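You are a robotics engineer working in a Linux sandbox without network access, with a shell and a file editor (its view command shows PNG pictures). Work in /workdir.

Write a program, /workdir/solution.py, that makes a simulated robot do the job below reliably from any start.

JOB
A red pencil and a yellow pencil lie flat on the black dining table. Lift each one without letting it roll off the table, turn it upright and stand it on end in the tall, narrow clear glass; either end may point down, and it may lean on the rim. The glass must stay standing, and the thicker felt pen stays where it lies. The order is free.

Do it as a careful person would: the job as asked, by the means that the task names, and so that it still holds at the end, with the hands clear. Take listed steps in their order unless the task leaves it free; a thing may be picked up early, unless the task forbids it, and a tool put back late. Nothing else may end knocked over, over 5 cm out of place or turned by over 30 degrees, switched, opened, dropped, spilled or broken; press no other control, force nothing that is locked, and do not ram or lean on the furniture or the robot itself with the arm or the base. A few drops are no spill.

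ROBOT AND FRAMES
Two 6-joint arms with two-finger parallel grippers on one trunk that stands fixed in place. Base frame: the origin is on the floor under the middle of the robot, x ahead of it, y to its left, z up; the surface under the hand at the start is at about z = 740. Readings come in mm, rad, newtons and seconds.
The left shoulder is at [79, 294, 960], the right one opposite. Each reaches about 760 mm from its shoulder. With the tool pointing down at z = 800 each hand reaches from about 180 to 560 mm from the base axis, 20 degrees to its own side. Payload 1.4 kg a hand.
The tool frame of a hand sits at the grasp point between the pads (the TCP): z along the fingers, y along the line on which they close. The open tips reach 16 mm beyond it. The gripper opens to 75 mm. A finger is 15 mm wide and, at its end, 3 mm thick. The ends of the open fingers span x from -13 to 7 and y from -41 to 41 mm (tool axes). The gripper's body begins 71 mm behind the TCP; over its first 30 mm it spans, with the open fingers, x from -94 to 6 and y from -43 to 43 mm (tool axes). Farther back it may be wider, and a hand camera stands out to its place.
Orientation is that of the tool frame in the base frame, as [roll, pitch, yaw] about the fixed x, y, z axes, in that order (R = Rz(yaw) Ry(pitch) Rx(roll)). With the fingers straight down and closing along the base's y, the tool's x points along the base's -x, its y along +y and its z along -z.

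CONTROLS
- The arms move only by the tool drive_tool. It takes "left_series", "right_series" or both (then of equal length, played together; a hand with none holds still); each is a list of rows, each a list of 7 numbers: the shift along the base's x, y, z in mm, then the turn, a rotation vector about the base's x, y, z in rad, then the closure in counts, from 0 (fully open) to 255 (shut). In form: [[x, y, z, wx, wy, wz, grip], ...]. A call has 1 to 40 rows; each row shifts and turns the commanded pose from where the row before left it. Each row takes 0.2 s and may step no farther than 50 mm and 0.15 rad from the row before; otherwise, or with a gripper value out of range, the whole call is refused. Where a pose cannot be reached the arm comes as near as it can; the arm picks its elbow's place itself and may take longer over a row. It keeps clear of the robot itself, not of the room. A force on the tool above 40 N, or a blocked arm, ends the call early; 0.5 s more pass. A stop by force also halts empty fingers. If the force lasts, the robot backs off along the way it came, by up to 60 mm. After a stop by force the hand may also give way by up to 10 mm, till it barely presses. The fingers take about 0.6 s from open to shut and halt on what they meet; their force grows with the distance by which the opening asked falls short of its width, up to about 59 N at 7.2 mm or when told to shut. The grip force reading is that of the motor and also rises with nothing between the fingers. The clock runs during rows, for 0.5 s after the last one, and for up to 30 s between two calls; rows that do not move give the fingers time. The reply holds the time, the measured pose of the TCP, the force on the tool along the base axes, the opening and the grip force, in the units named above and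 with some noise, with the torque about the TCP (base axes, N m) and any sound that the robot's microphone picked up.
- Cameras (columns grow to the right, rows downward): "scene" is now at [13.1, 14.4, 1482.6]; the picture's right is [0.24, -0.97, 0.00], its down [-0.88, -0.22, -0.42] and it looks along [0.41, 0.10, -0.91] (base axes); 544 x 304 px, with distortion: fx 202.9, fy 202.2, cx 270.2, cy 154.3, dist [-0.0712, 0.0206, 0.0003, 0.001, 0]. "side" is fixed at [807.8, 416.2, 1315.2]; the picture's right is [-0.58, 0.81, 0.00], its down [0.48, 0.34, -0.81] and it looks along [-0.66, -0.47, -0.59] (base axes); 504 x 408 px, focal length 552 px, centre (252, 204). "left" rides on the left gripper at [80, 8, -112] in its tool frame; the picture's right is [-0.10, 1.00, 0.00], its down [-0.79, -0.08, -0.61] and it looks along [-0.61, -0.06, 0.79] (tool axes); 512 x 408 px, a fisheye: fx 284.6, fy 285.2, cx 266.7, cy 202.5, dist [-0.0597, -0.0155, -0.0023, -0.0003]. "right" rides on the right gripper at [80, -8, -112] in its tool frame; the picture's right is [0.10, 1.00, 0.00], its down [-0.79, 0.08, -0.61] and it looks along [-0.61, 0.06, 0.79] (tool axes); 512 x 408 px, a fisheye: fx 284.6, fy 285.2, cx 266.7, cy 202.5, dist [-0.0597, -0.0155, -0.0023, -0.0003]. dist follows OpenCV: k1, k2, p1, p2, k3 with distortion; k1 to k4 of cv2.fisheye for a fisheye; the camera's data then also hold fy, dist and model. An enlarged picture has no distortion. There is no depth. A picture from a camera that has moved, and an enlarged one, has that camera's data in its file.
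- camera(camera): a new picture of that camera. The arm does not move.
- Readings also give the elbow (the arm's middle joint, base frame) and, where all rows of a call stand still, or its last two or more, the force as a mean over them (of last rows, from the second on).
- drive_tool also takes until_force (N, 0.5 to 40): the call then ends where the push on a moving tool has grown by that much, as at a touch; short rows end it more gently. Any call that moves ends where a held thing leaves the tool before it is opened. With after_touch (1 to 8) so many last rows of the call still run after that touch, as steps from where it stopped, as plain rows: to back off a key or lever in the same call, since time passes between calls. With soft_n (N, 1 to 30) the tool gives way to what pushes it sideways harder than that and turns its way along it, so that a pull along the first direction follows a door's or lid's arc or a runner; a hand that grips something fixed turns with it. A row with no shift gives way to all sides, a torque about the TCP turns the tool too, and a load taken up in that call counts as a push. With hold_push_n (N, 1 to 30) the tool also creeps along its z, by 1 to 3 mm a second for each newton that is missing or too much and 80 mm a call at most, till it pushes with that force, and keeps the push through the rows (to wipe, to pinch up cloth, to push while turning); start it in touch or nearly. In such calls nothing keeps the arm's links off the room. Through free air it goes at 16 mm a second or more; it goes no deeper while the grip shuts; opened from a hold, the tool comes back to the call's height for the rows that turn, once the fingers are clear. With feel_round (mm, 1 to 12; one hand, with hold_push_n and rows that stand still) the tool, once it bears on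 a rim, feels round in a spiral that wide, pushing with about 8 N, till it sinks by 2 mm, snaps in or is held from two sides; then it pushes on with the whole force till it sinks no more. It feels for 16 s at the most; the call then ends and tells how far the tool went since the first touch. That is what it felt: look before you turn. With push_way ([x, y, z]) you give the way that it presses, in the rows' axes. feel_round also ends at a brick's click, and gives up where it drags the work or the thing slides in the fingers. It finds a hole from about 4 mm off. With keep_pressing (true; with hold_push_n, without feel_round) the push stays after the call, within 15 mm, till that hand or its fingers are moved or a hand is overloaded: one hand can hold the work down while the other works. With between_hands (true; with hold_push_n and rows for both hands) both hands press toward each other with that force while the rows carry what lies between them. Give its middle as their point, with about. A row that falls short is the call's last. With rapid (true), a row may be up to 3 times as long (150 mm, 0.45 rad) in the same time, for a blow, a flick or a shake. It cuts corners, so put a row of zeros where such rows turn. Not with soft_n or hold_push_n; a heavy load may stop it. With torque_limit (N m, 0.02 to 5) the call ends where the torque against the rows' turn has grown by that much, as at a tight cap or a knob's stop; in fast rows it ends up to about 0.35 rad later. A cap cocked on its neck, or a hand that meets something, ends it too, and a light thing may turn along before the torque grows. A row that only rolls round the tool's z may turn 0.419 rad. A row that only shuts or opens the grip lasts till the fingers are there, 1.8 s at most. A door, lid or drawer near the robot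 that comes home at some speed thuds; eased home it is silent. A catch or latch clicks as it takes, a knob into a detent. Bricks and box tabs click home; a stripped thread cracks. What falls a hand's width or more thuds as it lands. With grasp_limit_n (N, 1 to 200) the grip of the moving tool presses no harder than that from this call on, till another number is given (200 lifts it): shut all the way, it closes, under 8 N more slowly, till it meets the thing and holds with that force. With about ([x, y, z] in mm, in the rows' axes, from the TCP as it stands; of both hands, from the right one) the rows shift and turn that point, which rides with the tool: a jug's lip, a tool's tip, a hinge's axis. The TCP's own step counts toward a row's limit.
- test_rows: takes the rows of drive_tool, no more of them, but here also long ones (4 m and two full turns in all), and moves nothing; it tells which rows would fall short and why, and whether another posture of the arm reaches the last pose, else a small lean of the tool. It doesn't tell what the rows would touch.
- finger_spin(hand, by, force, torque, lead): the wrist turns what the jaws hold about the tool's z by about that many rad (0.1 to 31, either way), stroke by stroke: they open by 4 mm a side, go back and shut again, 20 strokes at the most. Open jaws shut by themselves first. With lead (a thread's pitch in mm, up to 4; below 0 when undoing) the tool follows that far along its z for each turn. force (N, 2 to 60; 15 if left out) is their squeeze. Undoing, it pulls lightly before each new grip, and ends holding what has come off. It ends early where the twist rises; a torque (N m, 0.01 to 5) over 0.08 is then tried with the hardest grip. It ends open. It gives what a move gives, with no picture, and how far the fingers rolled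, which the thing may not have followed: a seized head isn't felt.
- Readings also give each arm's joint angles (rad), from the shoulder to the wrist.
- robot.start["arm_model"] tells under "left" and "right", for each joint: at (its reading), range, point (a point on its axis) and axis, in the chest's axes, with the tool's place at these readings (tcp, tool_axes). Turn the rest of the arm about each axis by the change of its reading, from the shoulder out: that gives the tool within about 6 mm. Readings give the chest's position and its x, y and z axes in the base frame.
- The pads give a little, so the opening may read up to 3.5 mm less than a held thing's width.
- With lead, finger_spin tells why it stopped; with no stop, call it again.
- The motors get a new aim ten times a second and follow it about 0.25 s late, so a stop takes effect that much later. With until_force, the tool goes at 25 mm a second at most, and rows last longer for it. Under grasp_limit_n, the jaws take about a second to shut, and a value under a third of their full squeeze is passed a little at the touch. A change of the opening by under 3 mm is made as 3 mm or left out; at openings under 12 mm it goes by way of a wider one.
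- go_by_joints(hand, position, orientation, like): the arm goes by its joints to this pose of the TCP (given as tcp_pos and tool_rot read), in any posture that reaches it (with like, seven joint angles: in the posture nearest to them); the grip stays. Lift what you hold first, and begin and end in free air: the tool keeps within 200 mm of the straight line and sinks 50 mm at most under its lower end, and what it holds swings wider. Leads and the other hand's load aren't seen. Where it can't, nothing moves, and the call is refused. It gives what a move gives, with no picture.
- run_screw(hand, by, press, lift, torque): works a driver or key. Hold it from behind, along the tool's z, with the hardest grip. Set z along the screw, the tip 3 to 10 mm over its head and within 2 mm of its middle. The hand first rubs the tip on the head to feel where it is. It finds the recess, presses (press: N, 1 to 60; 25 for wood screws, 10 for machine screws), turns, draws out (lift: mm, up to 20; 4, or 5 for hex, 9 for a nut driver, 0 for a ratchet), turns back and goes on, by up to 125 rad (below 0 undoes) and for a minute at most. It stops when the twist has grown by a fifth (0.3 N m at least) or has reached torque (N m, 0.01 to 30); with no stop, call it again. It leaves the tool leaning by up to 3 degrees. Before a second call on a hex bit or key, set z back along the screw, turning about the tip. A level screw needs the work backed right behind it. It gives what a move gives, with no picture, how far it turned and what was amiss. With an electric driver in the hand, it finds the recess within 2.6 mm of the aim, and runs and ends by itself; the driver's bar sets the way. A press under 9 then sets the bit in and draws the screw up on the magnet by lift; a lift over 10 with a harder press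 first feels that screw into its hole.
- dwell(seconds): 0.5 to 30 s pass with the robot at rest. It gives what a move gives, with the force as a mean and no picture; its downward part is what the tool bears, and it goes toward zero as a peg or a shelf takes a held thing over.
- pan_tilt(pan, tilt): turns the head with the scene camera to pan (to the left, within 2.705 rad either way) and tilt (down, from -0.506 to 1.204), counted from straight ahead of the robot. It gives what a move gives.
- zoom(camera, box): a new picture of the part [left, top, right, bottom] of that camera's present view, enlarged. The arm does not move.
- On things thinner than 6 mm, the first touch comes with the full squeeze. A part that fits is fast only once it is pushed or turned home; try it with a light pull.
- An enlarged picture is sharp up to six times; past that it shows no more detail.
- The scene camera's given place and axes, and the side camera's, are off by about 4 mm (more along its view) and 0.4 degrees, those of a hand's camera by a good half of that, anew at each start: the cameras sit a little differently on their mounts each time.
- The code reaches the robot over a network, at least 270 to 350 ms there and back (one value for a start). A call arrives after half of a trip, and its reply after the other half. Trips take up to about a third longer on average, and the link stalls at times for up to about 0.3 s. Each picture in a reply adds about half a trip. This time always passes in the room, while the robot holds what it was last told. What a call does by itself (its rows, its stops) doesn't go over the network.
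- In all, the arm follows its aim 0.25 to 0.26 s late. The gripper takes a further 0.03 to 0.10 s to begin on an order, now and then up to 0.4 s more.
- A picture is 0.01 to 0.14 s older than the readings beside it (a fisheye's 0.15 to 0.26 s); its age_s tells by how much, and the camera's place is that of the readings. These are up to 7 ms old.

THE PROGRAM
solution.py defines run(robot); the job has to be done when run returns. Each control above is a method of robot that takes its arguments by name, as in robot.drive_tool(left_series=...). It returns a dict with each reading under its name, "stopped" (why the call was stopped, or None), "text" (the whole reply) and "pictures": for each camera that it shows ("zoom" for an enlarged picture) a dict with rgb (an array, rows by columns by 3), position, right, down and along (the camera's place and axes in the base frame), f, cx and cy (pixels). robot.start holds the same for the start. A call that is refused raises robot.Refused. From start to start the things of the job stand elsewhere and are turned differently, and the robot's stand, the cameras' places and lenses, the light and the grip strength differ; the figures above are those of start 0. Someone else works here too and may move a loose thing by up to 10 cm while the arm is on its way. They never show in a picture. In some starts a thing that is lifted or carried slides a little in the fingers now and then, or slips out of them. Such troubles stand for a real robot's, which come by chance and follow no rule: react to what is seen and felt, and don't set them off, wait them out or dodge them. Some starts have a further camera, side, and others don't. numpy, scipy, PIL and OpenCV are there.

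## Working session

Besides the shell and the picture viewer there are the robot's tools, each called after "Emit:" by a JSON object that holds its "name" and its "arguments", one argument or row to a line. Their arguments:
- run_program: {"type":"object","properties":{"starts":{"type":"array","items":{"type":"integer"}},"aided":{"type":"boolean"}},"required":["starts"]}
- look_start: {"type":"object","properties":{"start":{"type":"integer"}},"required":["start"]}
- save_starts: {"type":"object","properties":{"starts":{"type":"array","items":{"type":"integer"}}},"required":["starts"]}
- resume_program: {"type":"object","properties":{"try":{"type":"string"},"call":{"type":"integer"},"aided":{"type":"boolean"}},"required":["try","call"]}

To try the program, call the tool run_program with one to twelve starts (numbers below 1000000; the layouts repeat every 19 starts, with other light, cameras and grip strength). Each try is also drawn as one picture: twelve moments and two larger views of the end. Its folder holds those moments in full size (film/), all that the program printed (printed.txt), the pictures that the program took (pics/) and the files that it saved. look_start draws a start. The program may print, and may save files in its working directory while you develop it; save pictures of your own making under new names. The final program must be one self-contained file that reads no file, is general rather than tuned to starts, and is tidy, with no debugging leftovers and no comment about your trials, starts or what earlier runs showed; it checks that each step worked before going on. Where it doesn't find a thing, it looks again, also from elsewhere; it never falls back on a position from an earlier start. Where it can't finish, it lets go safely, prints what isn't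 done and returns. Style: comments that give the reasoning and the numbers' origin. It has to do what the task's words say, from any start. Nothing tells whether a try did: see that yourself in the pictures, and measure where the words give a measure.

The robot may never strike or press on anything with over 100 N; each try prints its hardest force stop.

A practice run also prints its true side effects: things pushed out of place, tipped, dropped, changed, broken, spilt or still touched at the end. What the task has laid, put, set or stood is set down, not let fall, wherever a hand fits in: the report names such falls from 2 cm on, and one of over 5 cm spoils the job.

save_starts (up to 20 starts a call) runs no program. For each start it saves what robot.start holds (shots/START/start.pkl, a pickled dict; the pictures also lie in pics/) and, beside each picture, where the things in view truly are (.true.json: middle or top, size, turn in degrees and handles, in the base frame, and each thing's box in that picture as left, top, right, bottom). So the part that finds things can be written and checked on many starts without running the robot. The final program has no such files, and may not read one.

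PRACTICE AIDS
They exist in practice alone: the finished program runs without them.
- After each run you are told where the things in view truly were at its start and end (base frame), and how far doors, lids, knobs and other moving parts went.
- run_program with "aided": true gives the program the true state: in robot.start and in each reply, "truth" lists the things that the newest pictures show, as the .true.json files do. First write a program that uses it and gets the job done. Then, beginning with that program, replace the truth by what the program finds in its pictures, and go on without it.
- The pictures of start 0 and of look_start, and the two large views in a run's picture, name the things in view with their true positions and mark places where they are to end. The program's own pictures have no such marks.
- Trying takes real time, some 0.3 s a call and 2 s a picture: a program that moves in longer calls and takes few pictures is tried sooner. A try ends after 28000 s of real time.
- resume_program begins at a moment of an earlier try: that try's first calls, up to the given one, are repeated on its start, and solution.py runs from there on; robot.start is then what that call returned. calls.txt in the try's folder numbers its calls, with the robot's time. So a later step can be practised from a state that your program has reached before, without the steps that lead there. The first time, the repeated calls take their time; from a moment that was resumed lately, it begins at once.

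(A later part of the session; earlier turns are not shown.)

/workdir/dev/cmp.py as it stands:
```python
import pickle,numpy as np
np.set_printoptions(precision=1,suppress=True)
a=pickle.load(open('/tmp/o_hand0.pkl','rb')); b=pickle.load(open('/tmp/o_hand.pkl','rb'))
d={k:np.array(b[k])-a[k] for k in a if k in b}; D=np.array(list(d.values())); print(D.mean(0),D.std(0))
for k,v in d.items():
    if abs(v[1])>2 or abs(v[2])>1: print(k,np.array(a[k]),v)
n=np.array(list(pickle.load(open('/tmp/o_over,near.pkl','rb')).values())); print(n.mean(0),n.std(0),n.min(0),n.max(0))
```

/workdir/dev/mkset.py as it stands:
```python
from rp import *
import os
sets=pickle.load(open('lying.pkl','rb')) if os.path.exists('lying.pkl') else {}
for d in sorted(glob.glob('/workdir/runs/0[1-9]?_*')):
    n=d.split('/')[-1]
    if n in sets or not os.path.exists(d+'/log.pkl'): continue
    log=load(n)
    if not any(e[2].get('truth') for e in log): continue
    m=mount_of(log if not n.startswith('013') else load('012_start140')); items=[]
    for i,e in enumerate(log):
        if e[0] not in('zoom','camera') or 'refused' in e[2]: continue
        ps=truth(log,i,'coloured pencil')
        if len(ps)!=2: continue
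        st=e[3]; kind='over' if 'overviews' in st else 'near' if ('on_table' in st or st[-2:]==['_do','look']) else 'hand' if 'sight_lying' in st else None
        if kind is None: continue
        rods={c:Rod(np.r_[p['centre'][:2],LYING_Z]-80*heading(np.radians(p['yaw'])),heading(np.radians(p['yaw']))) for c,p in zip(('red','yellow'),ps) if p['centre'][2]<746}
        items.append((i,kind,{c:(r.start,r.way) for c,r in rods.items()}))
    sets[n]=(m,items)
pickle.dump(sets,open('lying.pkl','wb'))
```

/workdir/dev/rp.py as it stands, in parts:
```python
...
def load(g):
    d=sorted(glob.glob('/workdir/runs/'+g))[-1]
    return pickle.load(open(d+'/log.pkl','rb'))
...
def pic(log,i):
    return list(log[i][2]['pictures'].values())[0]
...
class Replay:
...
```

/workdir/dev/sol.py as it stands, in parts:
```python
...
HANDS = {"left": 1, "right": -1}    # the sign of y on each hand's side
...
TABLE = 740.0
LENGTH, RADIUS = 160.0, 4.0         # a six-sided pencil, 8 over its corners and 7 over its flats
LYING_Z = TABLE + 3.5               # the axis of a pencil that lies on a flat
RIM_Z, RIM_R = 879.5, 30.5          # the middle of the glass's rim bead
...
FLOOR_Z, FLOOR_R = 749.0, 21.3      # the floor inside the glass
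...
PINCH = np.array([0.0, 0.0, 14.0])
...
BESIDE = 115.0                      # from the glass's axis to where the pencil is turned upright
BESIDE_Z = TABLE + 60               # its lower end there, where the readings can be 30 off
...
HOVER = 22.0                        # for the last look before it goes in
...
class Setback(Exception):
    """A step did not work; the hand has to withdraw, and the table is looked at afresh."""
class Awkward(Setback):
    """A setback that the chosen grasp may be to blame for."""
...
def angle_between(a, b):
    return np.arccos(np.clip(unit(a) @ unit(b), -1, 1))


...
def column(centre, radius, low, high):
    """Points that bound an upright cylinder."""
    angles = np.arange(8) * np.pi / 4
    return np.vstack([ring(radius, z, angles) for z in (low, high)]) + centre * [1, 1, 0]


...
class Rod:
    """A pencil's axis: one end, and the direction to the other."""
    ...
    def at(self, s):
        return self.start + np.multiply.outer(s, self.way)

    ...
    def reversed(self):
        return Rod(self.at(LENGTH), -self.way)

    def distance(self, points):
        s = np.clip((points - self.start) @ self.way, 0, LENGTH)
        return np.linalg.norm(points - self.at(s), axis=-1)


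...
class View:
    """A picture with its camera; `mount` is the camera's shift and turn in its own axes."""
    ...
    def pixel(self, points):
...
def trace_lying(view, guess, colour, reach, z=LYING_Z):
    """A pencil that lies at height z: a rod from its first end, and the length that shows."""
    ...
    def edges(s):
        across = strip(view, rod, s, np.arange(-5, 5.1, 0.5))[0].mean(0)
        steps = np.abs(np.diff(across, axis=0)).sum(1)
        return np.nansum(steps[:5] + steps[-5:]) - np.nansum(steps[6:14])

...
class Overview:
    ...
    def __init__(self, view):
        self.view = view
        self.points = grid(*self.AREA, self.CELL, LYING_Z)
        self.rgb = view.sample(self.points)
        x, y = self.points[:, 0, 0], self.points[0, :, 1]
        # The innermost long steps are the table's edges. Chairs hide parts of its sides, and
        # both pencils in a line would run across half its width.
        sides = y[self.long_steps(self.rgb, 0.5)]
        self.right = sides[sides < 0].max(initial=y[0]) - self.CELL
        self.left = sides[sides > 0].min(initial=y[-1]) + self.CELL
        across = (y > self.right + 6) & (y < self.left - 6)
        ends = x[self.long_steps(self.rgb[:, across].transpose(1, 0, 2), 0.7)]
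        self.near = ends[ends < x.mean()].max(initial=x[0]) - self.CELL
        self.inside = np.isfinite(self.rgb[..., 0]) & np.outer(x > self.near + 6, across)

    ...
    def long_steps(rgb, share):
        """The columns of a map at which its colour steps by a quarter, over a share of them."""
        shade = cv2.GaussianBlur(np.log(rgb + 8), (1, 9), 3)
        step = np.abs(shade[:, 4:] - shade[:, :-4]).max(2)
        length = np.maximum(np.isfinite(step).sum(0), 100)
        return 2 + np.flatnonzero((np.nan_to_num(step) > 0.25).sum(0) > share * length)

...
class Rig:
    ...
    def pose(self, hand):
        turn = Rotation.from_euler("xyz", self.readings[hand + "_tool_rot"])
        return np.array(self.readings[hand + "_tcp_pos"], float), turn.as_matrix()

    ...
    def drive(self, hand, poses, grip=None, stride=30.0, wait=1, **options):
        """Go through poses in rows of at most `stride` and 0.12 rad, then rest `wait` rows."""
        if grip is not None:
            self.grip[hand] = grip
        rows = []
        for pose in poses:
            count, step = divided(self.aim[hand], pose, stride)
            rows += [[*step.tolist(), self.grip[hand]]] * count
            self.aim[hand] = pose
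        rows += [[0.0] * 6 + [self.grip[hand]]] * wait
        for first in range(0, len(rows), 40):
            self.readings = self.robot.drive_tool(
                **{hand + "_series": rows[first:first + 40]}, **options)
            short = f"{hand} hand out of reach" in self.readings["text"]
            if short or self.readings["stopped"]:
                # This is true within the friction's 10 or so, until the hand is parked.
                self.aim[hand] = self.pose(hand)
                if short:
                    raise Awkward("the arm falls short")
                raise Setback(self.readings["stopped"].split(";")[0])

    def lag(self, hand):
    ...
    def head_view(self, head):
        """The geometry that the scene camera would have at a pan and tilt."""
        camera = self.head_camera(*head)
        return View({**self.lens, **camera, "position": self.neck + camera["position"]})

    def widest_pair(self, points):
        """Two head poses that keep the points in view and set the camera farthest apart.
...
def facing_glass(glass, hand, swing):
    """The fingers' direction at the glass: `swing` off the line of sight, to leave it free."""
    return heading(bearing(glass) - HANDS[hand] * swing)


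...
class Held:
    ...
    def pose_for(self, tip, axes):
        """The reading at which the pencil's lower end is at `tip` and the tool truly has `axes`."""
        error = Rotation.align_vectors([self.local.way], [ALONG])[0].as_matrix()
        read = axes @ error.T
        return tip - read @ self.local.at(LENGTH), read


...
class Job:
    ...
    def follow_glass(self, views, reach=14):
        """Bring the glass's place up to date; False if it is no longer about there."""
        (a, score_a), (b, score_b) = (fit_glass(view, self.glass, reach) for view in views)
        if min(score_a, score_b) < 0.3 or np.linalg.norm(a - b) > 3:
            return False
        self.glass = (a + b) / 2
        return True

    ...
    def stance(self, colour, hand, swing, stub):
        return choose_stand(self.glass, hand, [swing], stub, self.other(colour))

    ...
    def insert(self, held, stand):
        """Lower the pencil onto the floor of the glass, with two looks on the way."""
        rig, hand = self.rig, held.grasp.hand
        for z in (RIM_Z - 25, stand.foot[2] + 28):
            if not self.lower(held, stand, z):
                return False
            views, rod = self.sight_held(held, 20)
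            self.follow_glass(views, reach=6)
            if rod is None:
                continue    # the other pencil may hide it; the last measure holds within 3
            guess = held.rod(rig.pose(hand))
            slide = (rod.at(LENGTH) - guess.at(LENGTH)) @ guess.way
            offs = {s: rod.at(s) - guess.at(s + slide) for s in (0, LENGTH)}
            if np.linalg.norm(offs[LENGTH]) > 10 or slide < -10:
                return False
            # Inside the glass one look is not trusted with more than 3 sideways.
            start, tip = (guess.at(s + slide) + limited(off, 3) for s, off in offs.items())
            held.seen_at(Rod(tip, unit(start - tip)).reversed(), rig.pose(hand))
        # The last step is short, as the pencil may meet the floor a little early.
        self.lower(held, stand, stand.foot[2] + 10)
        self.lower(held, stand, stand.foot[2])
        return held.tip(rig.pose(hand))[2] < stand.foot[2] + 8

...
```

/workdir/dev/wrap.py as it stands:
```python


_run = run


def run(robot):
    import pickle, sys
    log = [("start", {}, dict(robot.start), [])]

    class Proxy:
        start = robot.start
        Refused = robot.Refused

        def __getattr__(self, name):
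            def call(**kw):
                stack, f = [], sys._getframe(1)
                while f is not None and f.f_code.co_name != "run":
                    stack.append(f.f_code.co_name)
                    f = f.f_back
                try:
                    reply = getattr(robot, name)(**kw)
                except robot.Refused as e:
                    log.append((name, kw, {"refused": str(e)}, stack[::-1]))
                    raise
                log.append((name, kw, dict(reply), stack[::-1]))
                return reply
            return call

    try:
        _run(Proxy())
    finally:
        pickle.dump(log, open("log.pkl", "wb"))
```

View /workdir/dev/t.png

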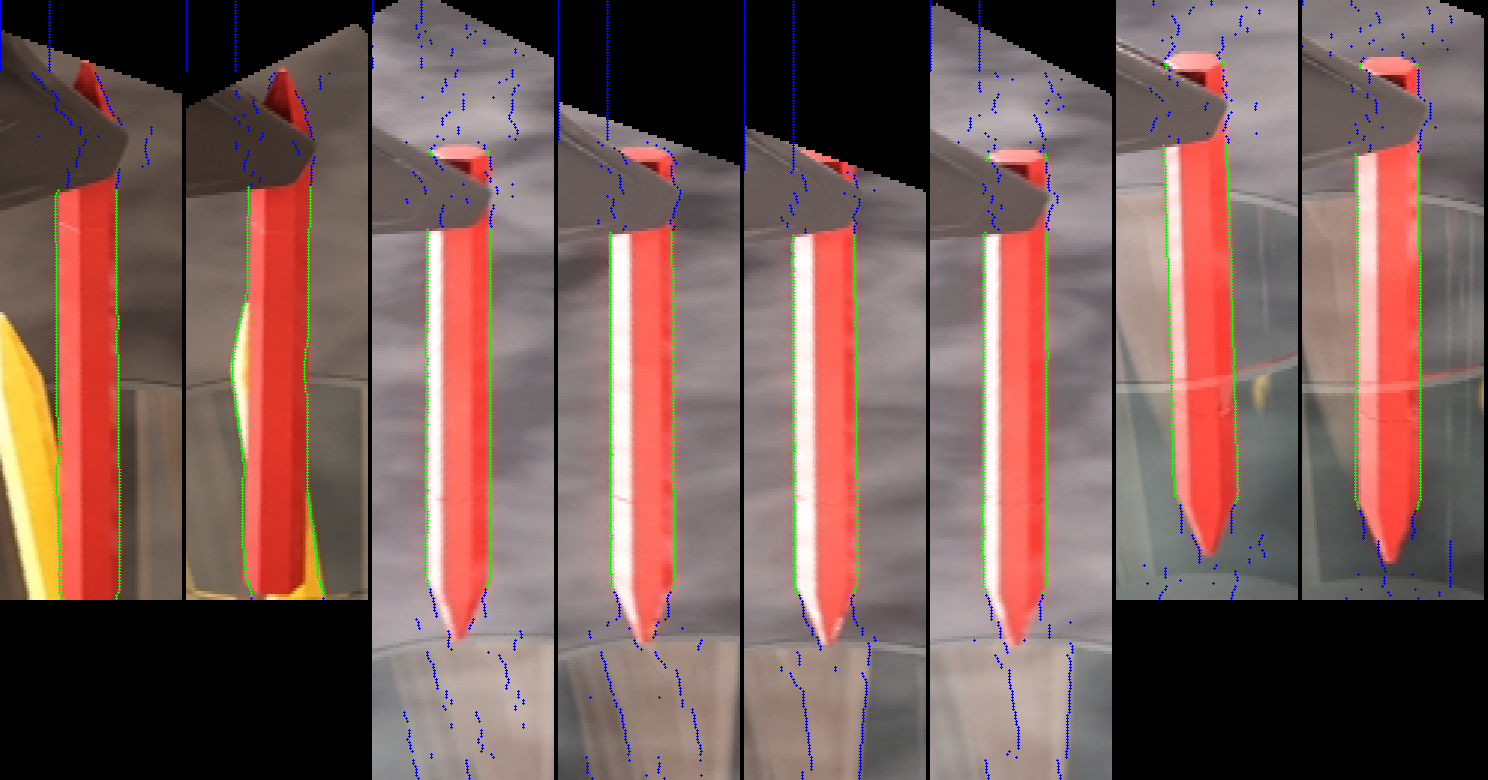

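```bash
cd /workdir/dev && python - <<'EOF'
import pickle,numpy as np
o={}
for h in '01': o.update(pickle.load(open(f'/tmp/u_d_{h}.pkl','rb')))
G=sorted([(round(v[1],2),round(v[0],2),k[0],k[1],sum((k[0],k[1],c,'stock') in o for c in('red','yellow'))) for k,v in o.items() if k[2:]==('glass','stock')])[::-1]
print(G[:10])
EOF
export OMP_NUM_THREADS=1; cp /tmp/o_hand.pkl /tmp/o_hand0.pkl; python mkset.py; (python t27.py over,near > o1.txt & python t27.py hand > o2.txt; wait); cat o1.txt o2.txt; python cmp.py
```

```text
[(np.float64(2.81), np.float32(0.47), '016_start155', 127, 2), (np.float64(1.22), np.float32(0.51), '010_start126', 80, 1), (np.float64(1.17), np.float32(0.58), '011_start139', 182, 2), (np.float64(1.08), np.float32(0.61), '012_start140', 246, 1), (np.float64(1.08), np.float32(0.57), '017_start164', 72, 1), (np.float64(1.08), np.float32(0.52), '010_start126', 171, 2), (np.float64(1.08), np.float32(0.52), '010_start126', 96, 1), (np.float64(1.02), np.float32(0.62), '011_start139', 121, 1), (np.float64(1.02), np.float32(0.53), '017_start164', 126, 2), (np.float64(1.02), np.float32(0.52), '012_start145', 237, 2)]
015_start145 338 over yellow [500. 239.] rank [] of 1
015_start147 56 near red [496. 240.] err 8 L 157
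015_start147 356 over red [530. 224.] rank [] of 1
015_start147 358 over red [530. 224.] rank [] of 1
016_start155 22 near yellow [ 470. -225.] err 9 L 160
016_start155 76 near yellow [ 470. -225.] err 9 L 160
{'over': 297, 'near': 140}
012_start140 43 hand yellow [ 465. -265.] along -14 across -4 L 158 stub 23
012_start140 45 hand yellow [ 465. -265.] along -15 across -0 L 133 stub 13
012_start140 53 hand yellow [ 465. -265.] along -14 across 1 L 122 stub 10
012_start140 56 hand yellow [ 465. -265.] along -15 across -2 L 134 stub 10
015_start145 267 hand yellow [343. -16.] along 14 across -8 L 162 stub 83
015_start145 269 hand yellow [343. -16.] along 14 across -5 L 160 stub 99
015_start147 257 hand yellow [337. -23.] along -16 across -0 L 170 stub 83
015_start147 259 hand yellow [337. -23.] along -16 across -4 L 172 stub 73
015_start147 268 hand yellow [337. -23.] along -16 across -6 L 173 stub 65
{'hand': 559}
[ 0.  0.  0. -0.] [0. 0. 0. 0.]
[161.8   2.9] [1.  1.6] [157.    0.2] [164.5   8.7]
```

```bash
cd /workdir/dev && cat > t34.py <<'EOF'
"""first hand look vs head estimate, from the logs: (head near estimate) - (hand estimate)"""
from rp import *
sets=pickle.load(open('lying.pkl','rb')); res=[]
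for n,(m,items) in list(sets.items())[int(sys.argv[1])::2]:
    log=load(n); near={}; prev=None
    for i,kind,rods in items:
        rods={c:Rod(*r) for c,r in rods.items()}
        if kind=='near':
            v=View(pic(log,i),m)
            for c,r in rods.items():
                px=v.pixel(r.at(np.array([-3,163.])))
                if (px<0).any() or (px>v.size).any() or np.linalg.norm(px.mean(0)-v.size/2)>60: continue
                rod,L=trace_lying(v,r,c,30)
                if abs(L-160)<10: near[c]=(Rod(rod.at((L-160)/2),rod.way),r)
        if kind=='hand' and prev!='hand':
            v=View(pic(log,i)); h=log[i][1]['camera']; tcp=np.array(log[i-1][2][h+'_tcp_pos']); ax=Rotation.from_euler('xyz',log[i-1][2][h+'_tool_rot']).as_matrix()
            for c,r in rods.items():
                if c not in near or np.linalg.norm(near[c][1].start-r.start)>1.5: continue
                e=near[c][0]
                if e.distance(np.r_[tcp[:2],LYING_Z])>22: continue
                e=e if e.way@ax[:,0]>0 else e.reversed()
                rod,L=trace_lying(v,e,c,30); stub=(tcp+ax@PINCH-e.start)@e.way
                st=rod.start if stub<45 else rod.at(L-160)
                d=st+stub*rod.way-e.at(stub)
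                res.append((round(float(np.linalg.norm(d)),1),n,i,c,d[:2].round(0).tolist(),round(float(np.degrees(angle_between(rod.way,e.way))),1)))
        prev=kind
res.sort(reverse=True); print(len(res)); print(*res[:8],sep='\n'); print('median',res[len(res)//2][0],'max angle',max(r[-1] for r in res))
EOF
export OMP_NUM_THREADS=1; (python t34.py 0 > o1.txt & python t34.py 1 > o2.txt; wait); cat o1.txt o2.txt
```

```text
91
(15.6, '015_start145', 267, 'yellow', [-9.0, 13.0], 1.5)
(13.8, '016_start148', 95, 'red', [2.0, -14.0], 0.3)
(13.8, '012_start140', 43, 'yellow', [2.0, 14.0], 1.0)
(13.3, '012_start140', 26, 'yellow', [1.0, 13.0], 1.0)
(10.3, '012_start144', 79, 'red', [7.0, -8.0], 0.6)
(10.3, '011_start137', 163, 'red', [-1.0, -10.0], 1.8)
(9.8, '011_start137', 100, 'red', [1.0, -10.0], 1.7)
(9.5, '012_start140', 104, 'yellow', [3.0, 9.0], 0.9)
median 5.1 max angle 3.9
98
(14.9, '015_start147', 257, 'yellow', [1.0, -15.0], 0.6)
(12.1, '017_start161', 81, 'yellow', [11.0, -5.0], 0.3)
(11.9, '011_start138', 78, 'yellow', [-2.0, -12.0], 1.9)
(11.7, '015_start147', 398, 'yellow', [11.0, 3.0], 0.6)
(11.2, '014_start130', 80, 'yellow', [11.0, -2.0], 0.3)
(11.0, '015_start147', 71, 'red', [10.0, 4.0], 0.9)
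(10.7, '015_start138', 312, 'yellow', [9.0, -6.0], 0.3)
(10.6, '014_start130', 43, 'yellow', [10.0, -2.0], 0.3)
median 6.1 max angle 4.6
```

```bash
cd /workdir/dev && python - <<'EOF'
s=open('sol.py').read()
def rep(a,b):
    global s
    assert s.count(a)==1,(s.count(a),a)
    s=s.replace(a,b)
rep('''        # The innermost long steps are the table's edges. Chairs hide parts of its sides, and
        # both pencils in a line would run across half its width.
        sides = y[self.long_steps(self.rgb, 0.5)]
        self.right = sides[sides < 0].max(initial=y[0]) - self.CELL
        self.left = sides[sides > 0].min(initial=y[-1]) + self.CELL
''','''        # The innermost long steps are the table's edges, but for an arm's outline straight ahead.
        # Chairs hide parts of its sides, and both pencils in a line would run across half of it.
        sides = y[self.long_steps(self.rgb, 0.5)]
        self.right = sides[sides < -150].max(initial=y[0]) - self.CELL
        self.left = sides[sides > 150].min(initial=y[-1]) + self.CELL
''')
rep('''            self.readings = self.robot.drive_tool(
                **{hand + "_series": rows[first:first + 40]}, **options)
            short = f"{hand} hand out of reach" in self.readings["text"]
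            if short or self.readings["stopped"]:
                # This is true within the friction's 10 or so, until the hand is parked.
                self.aim[hand] = self.pose(hand)
                if short:
                    raise Awkward("the arm falls short")
                raise Setback(self.readings["stopped"].split(";")[0])
''','''            try:
                self.play(hand, rows[first:first + 40], options)
            except Setback:
                # This is true within the friction's 10 or so, until the hand is parked.
                self.aim[hand] = self.pose(hand)
                raise

    def play(self, hand, rows, options):
        """One call of the drive, which has to get to its last row."""
        try:
            self.readings = self.robot.drive_tool(**{hand + "_series": rows}, **options)
        except self.robot.Refused as refusal:
            raise Awkward(str(refusal)) from refusal
        if f"{hand} hand out of reach" in self.readings["text"]:
            raise Awkward("the arm falls short")
        if self.readings["stopped"]:
            raise Setback(self.readings["stopped"].split(";")[0])
''')
rep('''            self.follow_glass(views, reach=6)
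''','''            # The glass has to be seen round the pencil's end; later the fingers may hide it.
            if not self.follow_glass(views, reach=6) and z > RIM_Z - 50:
                return False
''')
rep('''"""The reading at which the pencil's lower end is at `tip` and the tool truly has `axes`."""''','''"""The reading with the pencil's lower end at `tip` and the tool truly at `axes`."""''')
open('sol.py','w').write(s)
EOF
awk 'length>100{print FILENAME": "FNR": "$0}' sol.py
```

```text
sol.py: 1052:         """The pencil's rod from the floor up, if it runs from the glass's floor through its mouth."""
sol.py: 1176:         """Bring the grasp's rod up to date from the hand's camera, which shares the hand's error."""
sol.py: 1299:         """Bring the pencil over its place in the glass, as two views confirm; returns the stance."""
```

```bash
cd /workdir/dev && python - <<'EOF'
s=open('sol.py').read()
def rep(a,b):
    global s
    assert s.count(a)==1,(s.count(a),a)
    s=s.replace(a,b)
rep("""The pencil's rod from the floor up, if it runs from the glass's floor through its mouth.""","""The pencil's rod from its foot, if it runs from the glass's floor through the mouth.""")
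rep("""Bring the grasp's rod up to date from the hand's camera, which shares the hand's error.""","""Update the grasp's rod from the hand's camera, which shares the hand's error.""")
rep("""Bring the pencil over its place in the glass, as two views confirm; returns the stance.""","""Bring the pencil over its place in the glass, checked by sight; returns the stance.""")
rep('''        # The innermost long steps are the table's edges, but for an arm's outline straight ahead.
        # Chairs hide parts of its sides, and both pencils in a line would run across half of it.
''','''        # The innermost long steps are the table's edges; within 150 of the middle they are an
        # arm's. Chairs hide parts of the sides, and two pencils in a line span half the width.
''')
open('sol.py','w').write(s)
EOF
awk 'length>100{print FILENAME": "FNR": "$0}' sol.py
python - <<'EOF'
import ast,sys,re
src=open('/workdir/dev/sol.py').read(); t=ast.parse(src)
names=set()
for n in ast.walk(t):
    if isinstance(n,(ast.FunctionDef,ast.ClassDef)): names.add(n.name)
    if isinstance(n,ast.Name) and isinstance(n.ctx,ast.Store): names.add(n.id)
    if isinstance(n,ast.Attribute) and isinstance(n.ctx,ast.Store): names.add(n.attr)
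    if isinstance(n,ast.alias): names.add(n.asname or n.name)
print([x for x in names if len(re.findall(r'\b'+re.escape(x)+r'\b',src))<2])
# widest_pair over the whole map
sys.path.insert(0,'/workdir/dev')
from rp import *
log=load('017_start160'); job=Job(Replay(log))
for x in(150,250,400,600,850):
  row=[]
  for y in(-520,-250,0,250,520):
    place=np.array([x,y,0.]); sides=[facing_glass(place,h,job.SWINGS[0]) for h in HANDS]
    try:
        hs=job.rig.widest_pair(np.vstack([column(place,36,TABLE,FLOOR_Z+LENGTH+HOVER+100)]+[column(place-BESIDE*s,15,BESIDE_Z-20,BESIDE_Z+110) for s in sides]))
        row.append(int(np.linalg.norm(job.rig.head_view(hs[0]).place-job.rig.head_view(hs[1]).place)))
    except ValueError: row.append(None)
  print(x,row)
EOF
cd .. && cat dev/sol.py dev/wrap.py > solution.py
```

```text
[]
150 [103, 102, 93, 102, 103]
250 [111, 114, 109, 114, 108]
400 [118, 123, 122, 123, 118]
600 [131, 136, 134, 136, 129]
850 [138, 138, 138, 139, 137]
```

Emit:
{"name": "run_program", "arguments": {
  "starts": [172,173,174,175,176,177,178,179,180,181,182,183],
  "aided": true
}}

```text
start 172: the program ran to its end; ended at 223 s after 138 calls; force stops 0; side effects: none; picture: runs/018_start172/film.png
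truly, at the start (base frame, mm): coloured pencil middle [470.0, 115.0, 744.0], turned -90.0 degrees; tall glass top [513.0, -31.0, 749.0], turned -174.0 degrees; coloured pencil middle [470.0, -225.0, 744.0], turned -90.0 degrees; tall glass middle [513.0, -31.0, 810.0], turned -174.0 degrees; felt pen middle [640.0, -205.0, 746.0], turned -90.0 degrees
truly, at the end (base frame, mm): coloured pencil middle [529.0, -39.0, 829.0], turned 157.0 degrees; tall glass top [513.0, -31.0, 749.0], turned -174.0 degrees; coloured pencil middle [523.0, -27.0, 828.0], turned 14.0 degrees; tall glass middle [513.0, -31.0, 810.0], turned -174.0 degrees; felt pen middle [640.0, -205.0, 746.0], turned -90.0 degrees
Both pencils stand in the glass.

start 173: the program ran to its end; ended at 199 s after 130 calls; force stops 0; side effects: none; picture: runs/018_start173/film.png
truly, at the start (base frame, mm): coloured pencil middle [420.0, 165.0, 744.0], turned -90.0 degrees; tall glass top [488.0, 17.0, 749.0], turned 88.0 degrees; coloured pencil middle [420.0, -175.0, 744.0], turned -90.0 degrees; tall glass middle [488.0, 17.0, 810.0], turned 88.0 degrees; felt pen middle [590.0, -155.0, 746.0], turned -90.0 degrees
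truly, at the end (base frame, mm): coloured pencil middle [504.0, 12.0, 829.0], turned 163.0 degrees; tall glass top [488.0, 17.0, 749.0], turned 88.0 degrees; coloured pencil middle [493.0, 27.0, 828.0], turned 51.0 degrees; tall glass middle [488.0, 17.0, 810.0], turned 88.0 degrees; felt pen middle [590.0, -155.0, 746.0], turned -90.0 degrees
Both pencils stand in the glass.

start 174: the program ran to its end; ended at 206 s after 131 calls; force stops 0; side effects: none; picture: runs/018_start174/film.png
truly, at the start (base frame, mm): coloured pencil middle [470.0, 115.0, 744.0], turned -90.0 degrees; tall glass top [493.0, -31.0, 749.0], turned 5.0 degrees; coloured pencil middle [470.0, -225.0, 744.0], turned -90.0 degrees; tall glass middle [493.0, -31.0, 810.0], turned 5.0 degrees; felt pen middle [640.0, -205.0, 746.0], turned -90.0 degrees
truly, at the end (base frame, mm): coloured pencil middle [508.0, -37.0, 829.0], turned 160.0 degrees; tall glass top [493.0, -31.0, 749.0], turned 5.0 degrees; coloured pencil middle [503.0, -22.0, 828.0], turned 13.0 degrees; tall glass middle [493.0, -31.0, 810.0], turned 5.0 degrees; felt pen middle [640.0, -205.0, 746.0], turned -90.0 degrees
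Both pencils stand in the glass.

start 175: the program ran to its end; ended at 229 s after 140 calls; force stops 0; side effects: none; picture: runs/018_start175/film.png
truly, at the start (base frame, mm): coloured pencil middle [420.0, 115.0, 744.0], turned -90.0 degrees; tall glass top [409.0, -28.0, 749.0], turned -93.0 degrees; coloured pencil middle [420.0, -225.0, 744.0], turned -90.0 degrees; tall glass middle [409.0, -28.0, 810.0], turned -93.0 degrees; felt pen middle [590.0, -205.0, 746.0], turned -90.0 degrees; backpack middle [550.0, 339.0, 622.0]
truly, at the end (base frame, mm): coloured pencil middle [425.0, -36.0, 829.0], turned 158.0 degrees; tall glass top [409.0, -28.0, 749.0], turned -93.0 degrees; coloured pencil middle [420.0, -15.0, 829.0], turned 15.0 degrees; tall glass middle [409.0, -28.0, 810.0], turned -93.0 degrees; felt pen middle [590.0, -205.0, 746.0], turned -90.0 degrees
Both pencils stand in the glass.

start 176: the program ran to its end; ended at 221 s after 140 calls; force stops 0; side effects: none; picture: runs/018_start176/film.png
truly, at the start (base frame, mm): coloured pencil middle [370.0, 115.0, 744.0], turned -90.0 degrees; tall glass top [446.0, -27.0, 749.0], turned 89.0 degrees; coloured pencil middle [370.0, -225.0, 744.0], turned -90.0 degrees; tall glass middle [446.0, -27.0, 810.0], turned 89.0 degrees; felt pen middle [540.0, -205.0, 746.0], turned -90.0 degrees
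truly, at the end (base frame, mm): coloured pencil middle [453.0, -36.0, 827.0], turned 149.0 degrees; tall glass top [446.0, -27.0, 749.0], turned 89.0 degrees; coloured pencil middle [462.0, -19.0, 829.0], turned 33.0 degrees; felt pen middle [540.0, -205.0, 746.0], turned -90.0 degrees; tall glass middle [446.0, -27.0, 810.0], turned 89.0 degrees; backpack middle [500.0, 339.0, 622.0]
Both pencils stand in the glass.

start 177: the program ran to its end; ended at 259 s after 160 calls; force stops 0; side effects: none; picture: runs/018_start177/film.png
truly, at the start (base frame, mm): coloured pencil middle [370.0, 215.0, 744.0], turned -90.0 degrees; tall glass top [420.0, 68.0, 749.0], turned -2.0 degrees; coloured pencil middle [370.0, -125.0, 744.0], turned -90.0 degrees; tall glass middle [420.0, 68.0, 810.0], turned -2.0 degrees; felt pen middle [540.0, -105.0, 746.0], turned -90.0 degrees; backpack middle [500.0, 439.0, 622.0]
truly, at the end (base frame, mm): coloured pencil middle [430.0, 63.0, 827.0], turned 156.0 degrees; tall glass top [420.0, 68.0, 749.0], turned -2.0 degrees; coloured pencil middle [436.0, 75.0, 829.0], turned 28.0 degrees; tall glass middle [420.0, 68.0, 810.0], turned -2.0 degrees; felt pen middle [540.0, -105.0, 746.0], turned -90.0 degrees
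red pencil: it is no longer where it was
Both pencils stand in the glass.

start 178: the program ran to its end; ended at 216 s after 136 calls; force stops 0; side effects: none; picture: runs/018_start178/film.png
truly, at the start (base frame, mm): coloured pencil middle [420.0, 165.0, 744.0], turned -90.0 degrees; tall glass top [465.0, 24.0, 749.0], turned -179.0 degrees; coloured pencil middle [420.0, -175.0, 744.0], turned -90.0 degrees; tall glass middle [465.0, 24.0, 810.0], turned -179.0 degrees; felt pen middle [590.0, -155.0, 746.0], turned -90.0 degrees
truly, at the end (base frame, mm): coloured pencil middle [480.0, 16.0, 829.0], turned 154.0 degrees; tall glass top [465.0, 24.0, 749.0], turned -179.0 degrees; coloured pencil middle [477.0, 26.0, 828.0], turned -5.0 degrees; tall glass middle [465.0, 24.0, 810.0], turned -179.0 degrees; felt pen middle [590.0, -155.0, 746.0], turned -90.0 degrees
Both pencils stand in the glass.

start 179: the program ran to its end; ended at 286 s after 188 calls; force stops 0; side effects: none; picture: runs/018_start179/film.png
truly, at the start (base frame, mm): coloured pencil middle [370.0, 165.0, 744.0], turned -90.0 degrees; tall glass top [444.0, 21.0, 749.0], turned 92.0 degrees; coloured pencil middle [370.0, -175.0, 744.0], turned -90.0 degrees; tall glass middle [444.0, 21.0, 810.0], turned 92.0 degrees; felt pen middle [540.0, -155.0, 746.0], turned -90.0 degrees
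truly, at the end (base frame, mm): coloured pencil middle [453.0, 12.0, 827.0], turned 160.0 degrees; tall glass top [444.0, 21.0, 749.0], turned 92.0 degrees; coloured pencil middle [460.0, 29.0, 829.0], turned 29.0 degrees; tall glass middle [444.0, 21.0, 810.0], turned 92.0 degrees; felt pen middle [540.0, -155.0, 746.0], turned -90.0 degrees; backpack middle [500.0, 389.0, 622.0]
red pencil: it is no longer where it was
Both pencils stand in the glass.

start 180: the program ran to its end; ended at 376 s after 275 calls; force stops 0; side effects: none; picture: runs/018_start180/film.png
truly, at the start (base frame, mm): coloured pencil middle [420.0, 115.0, 744.0], turned -90.0 degrees; tall glass top [478.0, -33.0, 749.0], turned 3.0 degrees; coloured pencil middle [420.0, -225.0, 744.0], turned -90.0 degrees; tall glass middle [478.0, -33.0, 810.0], turned 3.0 degrees; felt pen middle [590.0, -205.0, 746.0], turned -90.0 degrees
truly, at the end (base frame, mm): coloured pencil middle [481.0, -47.0, 829.0], turned -54.0 degrees; tall glass top [478.0, -33.0, 749.0], turned 3.0 degrees; coloured pencil middle [495.0, -25.0, 829.0], turned 34.0 degrees; tall glass middle [478.0, -33.0, 810.0], turned 3.0 degrees; felt pen middle [590.0, -205.0, 746.0], turned -90.0 degrees
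red pencil: stopped in row 18 (left hand): the held thing left the tool
red pencil: stopped in row 6 (left hand): the held thing left the tool
Both pencils stand in the glass.

start 181: the program ran to its end; ended at 218 s after 136 calls; force stops 0; side effects: none; picture: runs/018_start181/film.png
truly, at the start (base frame, mm): coloured pencil middle [470.0, 165.0, 744.0], turned -90.0 degrees; tall glass top [512.0, 19.0, 749.0], turned -88.0 degrees; coloured pencil middle [470.0, -175.0, 744.0], turned -90.0 degrees; tall glass middle [512.0, 19.0, 810.0], turned -88.0 degrees; backpack middle [600.0, 389.0, 622.0]; felt pen middle [640.0, -155.0, 746.0], turned -90.0 degrees
truly, at the end (base frame, mm): coloured pencil middle [525.0, 8.0, 829.0], turned 133.0 degrees; tall glass top [512.0, 19.0, 749.0], turned -87.0 degrees; coloured pencil middle [516.0, 34.0, 828.0], turned 50.0 degrees; tall glass middle [512.0, 19.0, 810.0], turned -87.0 degrees; felt pen middle [640.0, -155.0, 746.0], turned -90.0 degrees
Both pencils stand in the glass.

start 182: the program ran to its end; ended at 222 s after 135 calls; force stops 0; side effects: none; picture: runs/018_start182/film.png
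truly, at the start (base frame, mm): coloured pencil middle [420.0, 165.0, 744.0], turned -90.0 degrees; tall glass top [486.0, 18.0, 749.0], turned -89.0 degrees; coloured pencil middle [420.0, -175.0, 744.0], turned -90.0 degrees; tall glass middle [486.0, 18.0, 810.0], turned -89.0 degrees; felt pen middle [590.0, -155.0, 746.0], turned -90.0 degrees
truly, at the end (base frame, mm): coloured pencil middle [502.0, 12.0, 829.0], turned 170.0 degrees; tall glass top [486.0, 18.0, 749.0], turned -88.0 degrees; coloured pencil middle [497.0, 24.0, 828.0], turned 4.0 degrees; tall glass middle [486.0, 18.0, 810.0], turned -88.0 degrees; felt pen middle [590.0, -155.0, 746.0], turned -90.0 degrees
Both pencils stand in the glass.

start 183: the program ran to its end; ended at 272 s after 175 calls; force stops 0; side effects: none; picture: runs/018_start183/film.png
truly, at the start (base frame, mm): coloured pencil middle [420.0, 215.0, 744.0], turned -90.0 degrees; tall glass top [567.0, 72.0, 749.0], turned -89.0 degrees; coloured pencil middle [420.0, -125.0, 744.0], turned -90.0 degrees; tall glass middle [567.0, 72.0, 810.0], turned -89.0 degrees; felt pen middle [590.0, -105.0, 746.0], turned -90.0 degrees; backpack middle [550.0, 439.0, 622.0]
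truly, at the end (base frame, mm): coloured pencil middle [573.0, 64.0, 827.0], turned 144.0 degrees; tall glass top [567.0, 72.0, 749.0], turned -90.0 degrees; coloured pencil middle [581.0, 82.0, 829.0], turned -135.0 degrees; tall glass middle [567.0, 72.0, 810.0], turned -90.0 degrees; felt pen middle [590.0, -105.0, 746.0], turned -90.0 degrees
red pencil: it is no longer where it was
Both pencils stand in the glass.
```

```bash
cd /workdir && python dev/tr.py '018_start180' 20 275 30 | grep -v 'touch_table\|lower\|take_stock.look\|park' | cut -c1-170
```

```text
21 zoom take_stock.overviews [420 115 744]y-90t0 [ 420 -225  744]y-90t0
22 zoom take_stock.on_table [420 115 744]y-90t0 [ 420 -225  744]y-90t0
23 zoom take_stock.on_table [420 115 744]y-90t0 [ 420 -225  744]y-90t0
24 test choose_grasp.in_reach.reaches every row is in reach
25 driv pick.play l n17 g170 p[422.2 182.4 830.6] lag[2.2 0.8 3.6] w24.4 F[0.1 1.1 2.4] 
26 came pick.sight_lying [420 115 744]y-90t0 [ 420 -225  744]y-90t0
27 driv pick.steer.play l n5 g170 p[413.2 181.1 784.7] lag[ 2.5 -0.2  3.3] w24.4 F[0.3 1.2 1.7] 
28 came pick.sight_lying [420 115 744]y-90t0 [ 420 -225  744]y-90t0
38 came pick.sight_lying [420 115 744]y-90t0 [ 420 -225  744]y-90t0
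39 driv pick.play l n5 g255 p[413.9 180.2 753.4] lag[ 2.1 -0.5  5.6] w6.6 F[-4.3  0.5  2.8] 
40 driv pick.play l n6 g255 p[413.7 180.  791.6] lag[-2.1 -0.2 -5.4] w6.6 F[ 1.9 -0.2 -1.9] 
41 driv pick.play l n31 g255 p[453.2  87.1 905.8] lag[ 31.6   6.6 -42.5] w0.0 F[0.4 1.9 0. ] stopped in row 18 (left hand): the held thing left the tool; the comma
42 driv let_go.play l n3 g170 p[453.4  87.5 905.8] lag[0.2 0.4 0. ] w25.1 F[-0.8  0.7 -0.1] 
51 zoom take_stock.overviews [524  85 744]y-165t120 [ 420 -225  744]y-90t0
52 zoom take_stock.on_table [524  85 744]y-165t120 [ 420 -225  744]y-90t0
53 zoom take_stock.on_table [524  85 744]y-165t120 [ 420 -225  744]y-90t0
54 test choose_grasp.in_reach.reaches left hand would fall short: ro
55 test choose_grasp.in_reach.reaches left hand would fall short: ro
56 test choose_grasp.in_reach.reaches left hand would fall short: ro
57 test choose_grasp.in_reach.reaches left hand would fall short: ro
58 test choose_grasp.in_reach.reaches every row is in reach
59 driv pick.play r n17 g170 p[ 422.  -284.8  829.7] lag[2.8 0.2 2.7] w24.4 F[ 0.6 -0.6  1.9] 
60 came pick.sight_lying [524  85 744]y-165t120 [ 420 -225  744]y-90t0
61 driv pick.steer.play r n5 g170 p[ 422.5 -285.2  784.9] lag[2.8 0.7 2.6] w24.4 F[-0.4 -0.4  1.9] 
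62 came pick.sight_lying [524  85 744]y-165t120 [ 420 -225  744]y-90t0
70 came pick.sight_lying [524  85 744]y-165t120 [ 420 -225  744]y-90t0
71 driv pick.play r n5 g255 p[ 422.8 -286.4  758.5] lag[5.2 0.7 4. ] w6.6 F[ 0.3 -0.3  3.4] 
72 driv pick.play r n5 g255 p[ 417.1 -285.3  789.8] lag[-2.3  1.2 -7.2] w6.6 F[ 1.7  0.  -2. ] 
73 driv pick.play r n31 g255 p[ 381.7 -117.   941.3] lag[1.6 2.  1.4] w6.6 F[0.1 1.7 1.9] 
75 zoom stand.hover.sight_held [524  85 744]y-165t120 [ 395 -111  869]y29t87
77 zoom stand.hover.sight_held [524  85 744]y-165t120 [ 395 -111  869]y29t87
78 driv stand.hover.rise.play r n8 g255 p[ 381.3 -118.  1072.9] lag[ 1.2  1.  -7.8] w6.6 F[ 0.3  0.9 -2.9] 
79 driv stand.hover.play r n8 g255 p[ 479.5  -32.1 1079.4] lag[ 0.2 -1.4 -1.7] w6.6 F[-2.1 -3.  -1.1] 
80 driv stand.hover.steer.play r n4 g255 p[ 480.   -30.2 1059.5] lag[ 1.  -0.9  2.8] w6.6 F[ 0.1 -0.2  3.4] 
81 zoom stand.hover.sight_held [524  85 744]y-165t120 [494 -30 986]y30t85
83 zoom stand.hover.sight_held [524  85 744]y-165t120 [493 -30 986]y30t85
87 zoom stand.insert.sight_held [524  85 744]y-165t120 [492 -29 933]y21t85
89 zoom stand.insert.sight_held [524  85 744]y-165t120 [492 -29 933]y21t85
94 zoom stand.insert.sight_held [524  85 744]y-165t120 [490 -29 856]y21t85
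96 zoom stand.insert.sight_held [524  85 744]y-165t120 [490 -29 855]y22t85
99 driv stand.play r n4 g180 p[477.7 -27.5 901.6] lag[2.2 1.4 2.8] w22.4 F[ 1.1 -0.5  2.4] 
100 driv stand.play r n9 g180 p[433.8 -52.2 927. ] lag[ 4.2  2.5 -2.4] w22.4 F[ 3.5  0.8 -2.3] 
108 zoom take_stock.overviews [524  85 744]y-165t120 [495 -25 829]y33t83
109 zoom take_stock.on_table [524  85 744]y-165t120 [495 -25 829]y33t83
110 test choose_grasp.in_reach.reaches left hand would fall short: ro
111 test choose_grasp.in_reach.reaches left hand would fall short: ro
112 test choose_grasp.in_reach.reaches left hand would fall short: ro
113 test choose_grasp.in_reach.reaches left hand would fall short: ro
114 test choose_grasp.in_reach.reaches left hand would fall short: ro
115 test choose_grasp.in_reach.reaches left hand would fall short: ro
116 test choose_grasp.in_reach.reaches left hand would fall short: ro
117 test choose_grasp.in_reach.reaches left hand would fall short: ro
118 test choose_grasp.in_reach.reaches left hand would fall short: ro
119 test choose_grasp.in_reach.reaches left hand would fall short: ro
120 test choose_grasp.in_reach.reaches left hand would fall short: ro
121 test choose_grasp.in_reach.reaches left hand would fall short: ro
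122 test choose_grasp.in_reach.reaches left hand would fall short: ro
123 test choose_grasp.in_reach.reaches left hand would fall short: ro
124 test choose_grasp.in_reach.reaches left hand would fall short: ro
125 test choose_grasp.in_reach.reaches left hand would fall short: ro
126 test choose_grasp.in_reach.reaches left hand would fall short: ro
127 test choose_grasp.in_reach.reaches right hand would fall short: r
128 test choose_grasp.in_reach.reaches left hand would fall short: ro
129 test choose_grasp.in_reach.reaches left hand would fall short: ro
130 test choose_grasp.shifts.fair.in_reach.reaches every row is in reach
131 test choose_grasp.shifts.fair.in_reach.reaches every row is in reach
132 test choose_grasp.shifts.fair.in_reach.reaches every row is in reach
133 test choose_grasp.shifts.in_reach.reaches left hand would fall short: ro
134 test choose_grasp.shifts.in_reach.reaches left hand would fall short: ro
135 test choose_grasp.shifts.in_reach.reaches left hand would fall short: ro
136 test choose_grasp.shifts.in_reach.reaches left hand would fall short: ro
137 test choose_grasp.shifts.in_reach.reaches left hand would fall short: ro
138 test choose_grasp.shifts.in_reach.reaches left hand would fall short: ro
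139 test choose_grasp.shifts.in_reach.reaches left hand would fall short: ro
140 test choose_grasp.shifts.in_reach.reaches left hand would fall short: ro
141 test choose_grasp.shifts.in_reach.reaches left hand would fall short: ro
142 test choose_grasp.shifts.in_reach.reaches left hand would fall short: ro
143 test choose_grasp.shifts.in_reach.reaches left hand would fall short: ro
144 test choose_grasp.shifts.in_reach.reaches every row is in reach
145 test choose_grasp.in_reach.reaches every row is in reach
146 driv pick.play l n15 g170 p[517.3  79.2 835.2] lag[ 2.4 -0.9  8.5] w25.1 F[0.  0.8 1.6] 
147 came pick.sight_lying [524  85 744]y-165t120 [495 -25 829]y33t83
148 driv pick.steer.play l n6 g170 p[518.   94.4 783.5] lag[ 1.5 -1.1  7.4] w25.1 F[ 1.9 -1.2  1.4] 
149 came pick.sight_lying [524  85 744]y-165t120 [495 -25 829]y33t83
159 came pick.sight_lying [524  85 744]y-165t120 [495 -25 829]y33t83
160 driv pick.play l n8 g170 p[513.7  86.8 791.5] lag[2.6 0.5 6.8] w25.1 F[0.6 0.2 0.4] 
169 came pick.sight_lying [521  88 744]y-166t120 [495 -25 829]y33t83
170 driv pick.play l n5 g255 p[512.1  85.9 753.9] lag[3.5 0.2 7.1] w6.6 F[ 2.4 -1.1  3. ] 
171 driv pick.play l n6 g255 p[508.4  91.3 790. ] lag[-2.5  1.7 -6.7] w6.6 F[ 3.7 -2.6 -1.2] 
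172 driv pick.play l n16 g255 p[497.  118.3 799.6] lag[-1.   0.   2.9] w6.6 F[-5.6  1.7  0.3] 
173 driv let_go.lay_down.play l n3 g255 p[499.8 117.4 791.6] lag[ 1.8 -0.9  6.9] w6.6 F[0.1 0.6 1.1] 
182 driv let_go.play l n3 g170 p[499.1 118.2 754.4] lag[ 2.9 -0.9  7.7] w24.8 F[-3.6  0.5  1.3] 
191 zoom take_stock.overviews [496 105 744]y93t120 [495 -25 829]y33t83
192 zoom take_stock.on_table [496 105 744]y93t120 [495 -25 829]y33t83
193 test choose_grasp.in_reach.reaches every row is in reach
194 driv pick.play l n17 g170 p[495.8 162.2 832.8] lag[3.3 1.7 5.8] w24.8 F[-0.9  0.3  1.5] 
195 came pick.sight_lying [496 105 744]y93t120 [495 -25 829]y33t83
196 driv pick.steer.play l n6 g170 p[487.  161.1 784.1] lag[4.1 1.6 4.9] w24.8 F[-0.5  0.2  2.1] 
197 came pick.sight_lying [496 105 744]y93t120 [495 -25 829]y33t83
207 came pick.sight_lying [496 105 744]y93t120 [495 -25 829]y33t83
208 driv pick.play l n5 g255 p[487.4 157.7 752.9] lag[4.2 0.2 6.7] w6.6 F[-2.1  0.7  2.9] 
209 driv pick.play l n6 g255 p[486.3 158.7 789.4] lag[-2.6  0.3 -7.6] w0.0 F[-0.7 -0.2 -0.2] stopped in row 6 (left hand): the held thing left the tool; the comman
210 driv let_go.play l n3 g170 p[486.3 158.7 789.5] lag[0.  0.  0.1] w25.1 F[ 0.  -0.7  0.5] 
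219 zoom take_stock.overviews [491 108 744]y93t120 [495 -25 829]y33t83
220 zoom take_stock.on_table [491 108 744]y93t120 [495 -25 829]y33t83
221 test choose_grasp.in_reach.reaches every row is in reach
222 driv pick.play l n17 g170 p[490.5 167.1 832.1] lag[1.6 3.3 5.1] w25.1 F[0.5 0.7 1.4] 
223 came pick.sight_lying [491 108 744]y93t120 [495 -25 829]y33t83
224 driv pick.steer.play l n5 g170 p[483.6 164.3 784. ] lag[3.2 3.  4.1] w25.1 F[-0.9  0.7  1.3] 
225 came pick.sight_lying [491 108 744]y93t120 [495 -25 829]y33t83
235 came pick.sight_lying [491 108 744]y93t120 [495 -25 829]y33t83
236 driv pick.play l n5 g255 p[483.1 161.6 753.1] lag[2.7 1.8 6.1] w6.6 F[-2.5  1.3  1.6] 
237 driv pick.play l n6 g255 p[480.9 163.1 788.9] lag[-4.   0.8 -8.1] w6.6 F[ 0.4 -0.3 -2.2] 
238 driv pick.play l n31 g255 p[422.1  81.9 941.5] lag[0.6 1.3 2.6] w6.6 F[-0.6  0.2  1.3] 
240 zoom stand.hover.sight_held [417  66 897]y102t87 [495 -25 829]y33t83
242 zoom stand.hover.sight_held [417  66 897]y102t87 [495 -25 829]y33t83
243 driv stand.hover.rise.play l n8 g255 p[ 422.3   82.  1073.3] lag[ 0.8  1.4 -7.2] w6.6 F[-0.9  0.  -2.6] 
244 driv stand.hover.play l n8 g255 p[ 479.5  -24.4 1082.7] lag[-1.8  2.8  0.6] w6.6 F[-4.5  2.9 -2.3] 
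245 driv stand.hover.steer.play l n4 g255 p[ 483.3  -26.5 1060.5] lag[0.1 3.5 5.1] w6.6 F[-0.4  0.8  2.1] 
246 zoom stand.hover.sight_held [ 476  -35 1014]y-52t92 [495 -25 829]y33t83
248 zoom stand.hover.sight_held [ 475  -35 1014]y-51t92 [495 -25 829]y33t83
254 zoom stand.insert.sight_held [475 -38 935]y-54t92 [495 -25 829]y33t83
256 zoom stand.insert.sight_held [475 -39 934]y-53t92 [495 -25 829]y33t83
261 zoom stand.insert.sight_held [475 -38 859]y-63t94 [495 -25 829]y33t83
263 zoom stand.insert.sight_held [475 -38 858]y-63t94 [495 -25 829]y33t83
266 driv stand.play l n4 g180 p[479.4 -28.6 875.9] lag[1.3 1.  4.3] w21.8 F[-0.8  0.2  0.6] 
267 driv stand.play l n9 g180 p[458.   15.3 904.4] lag[ 2.7 -1.  -2.1] w21.8 F[ 1.8 -1.9 -0.6] 
```

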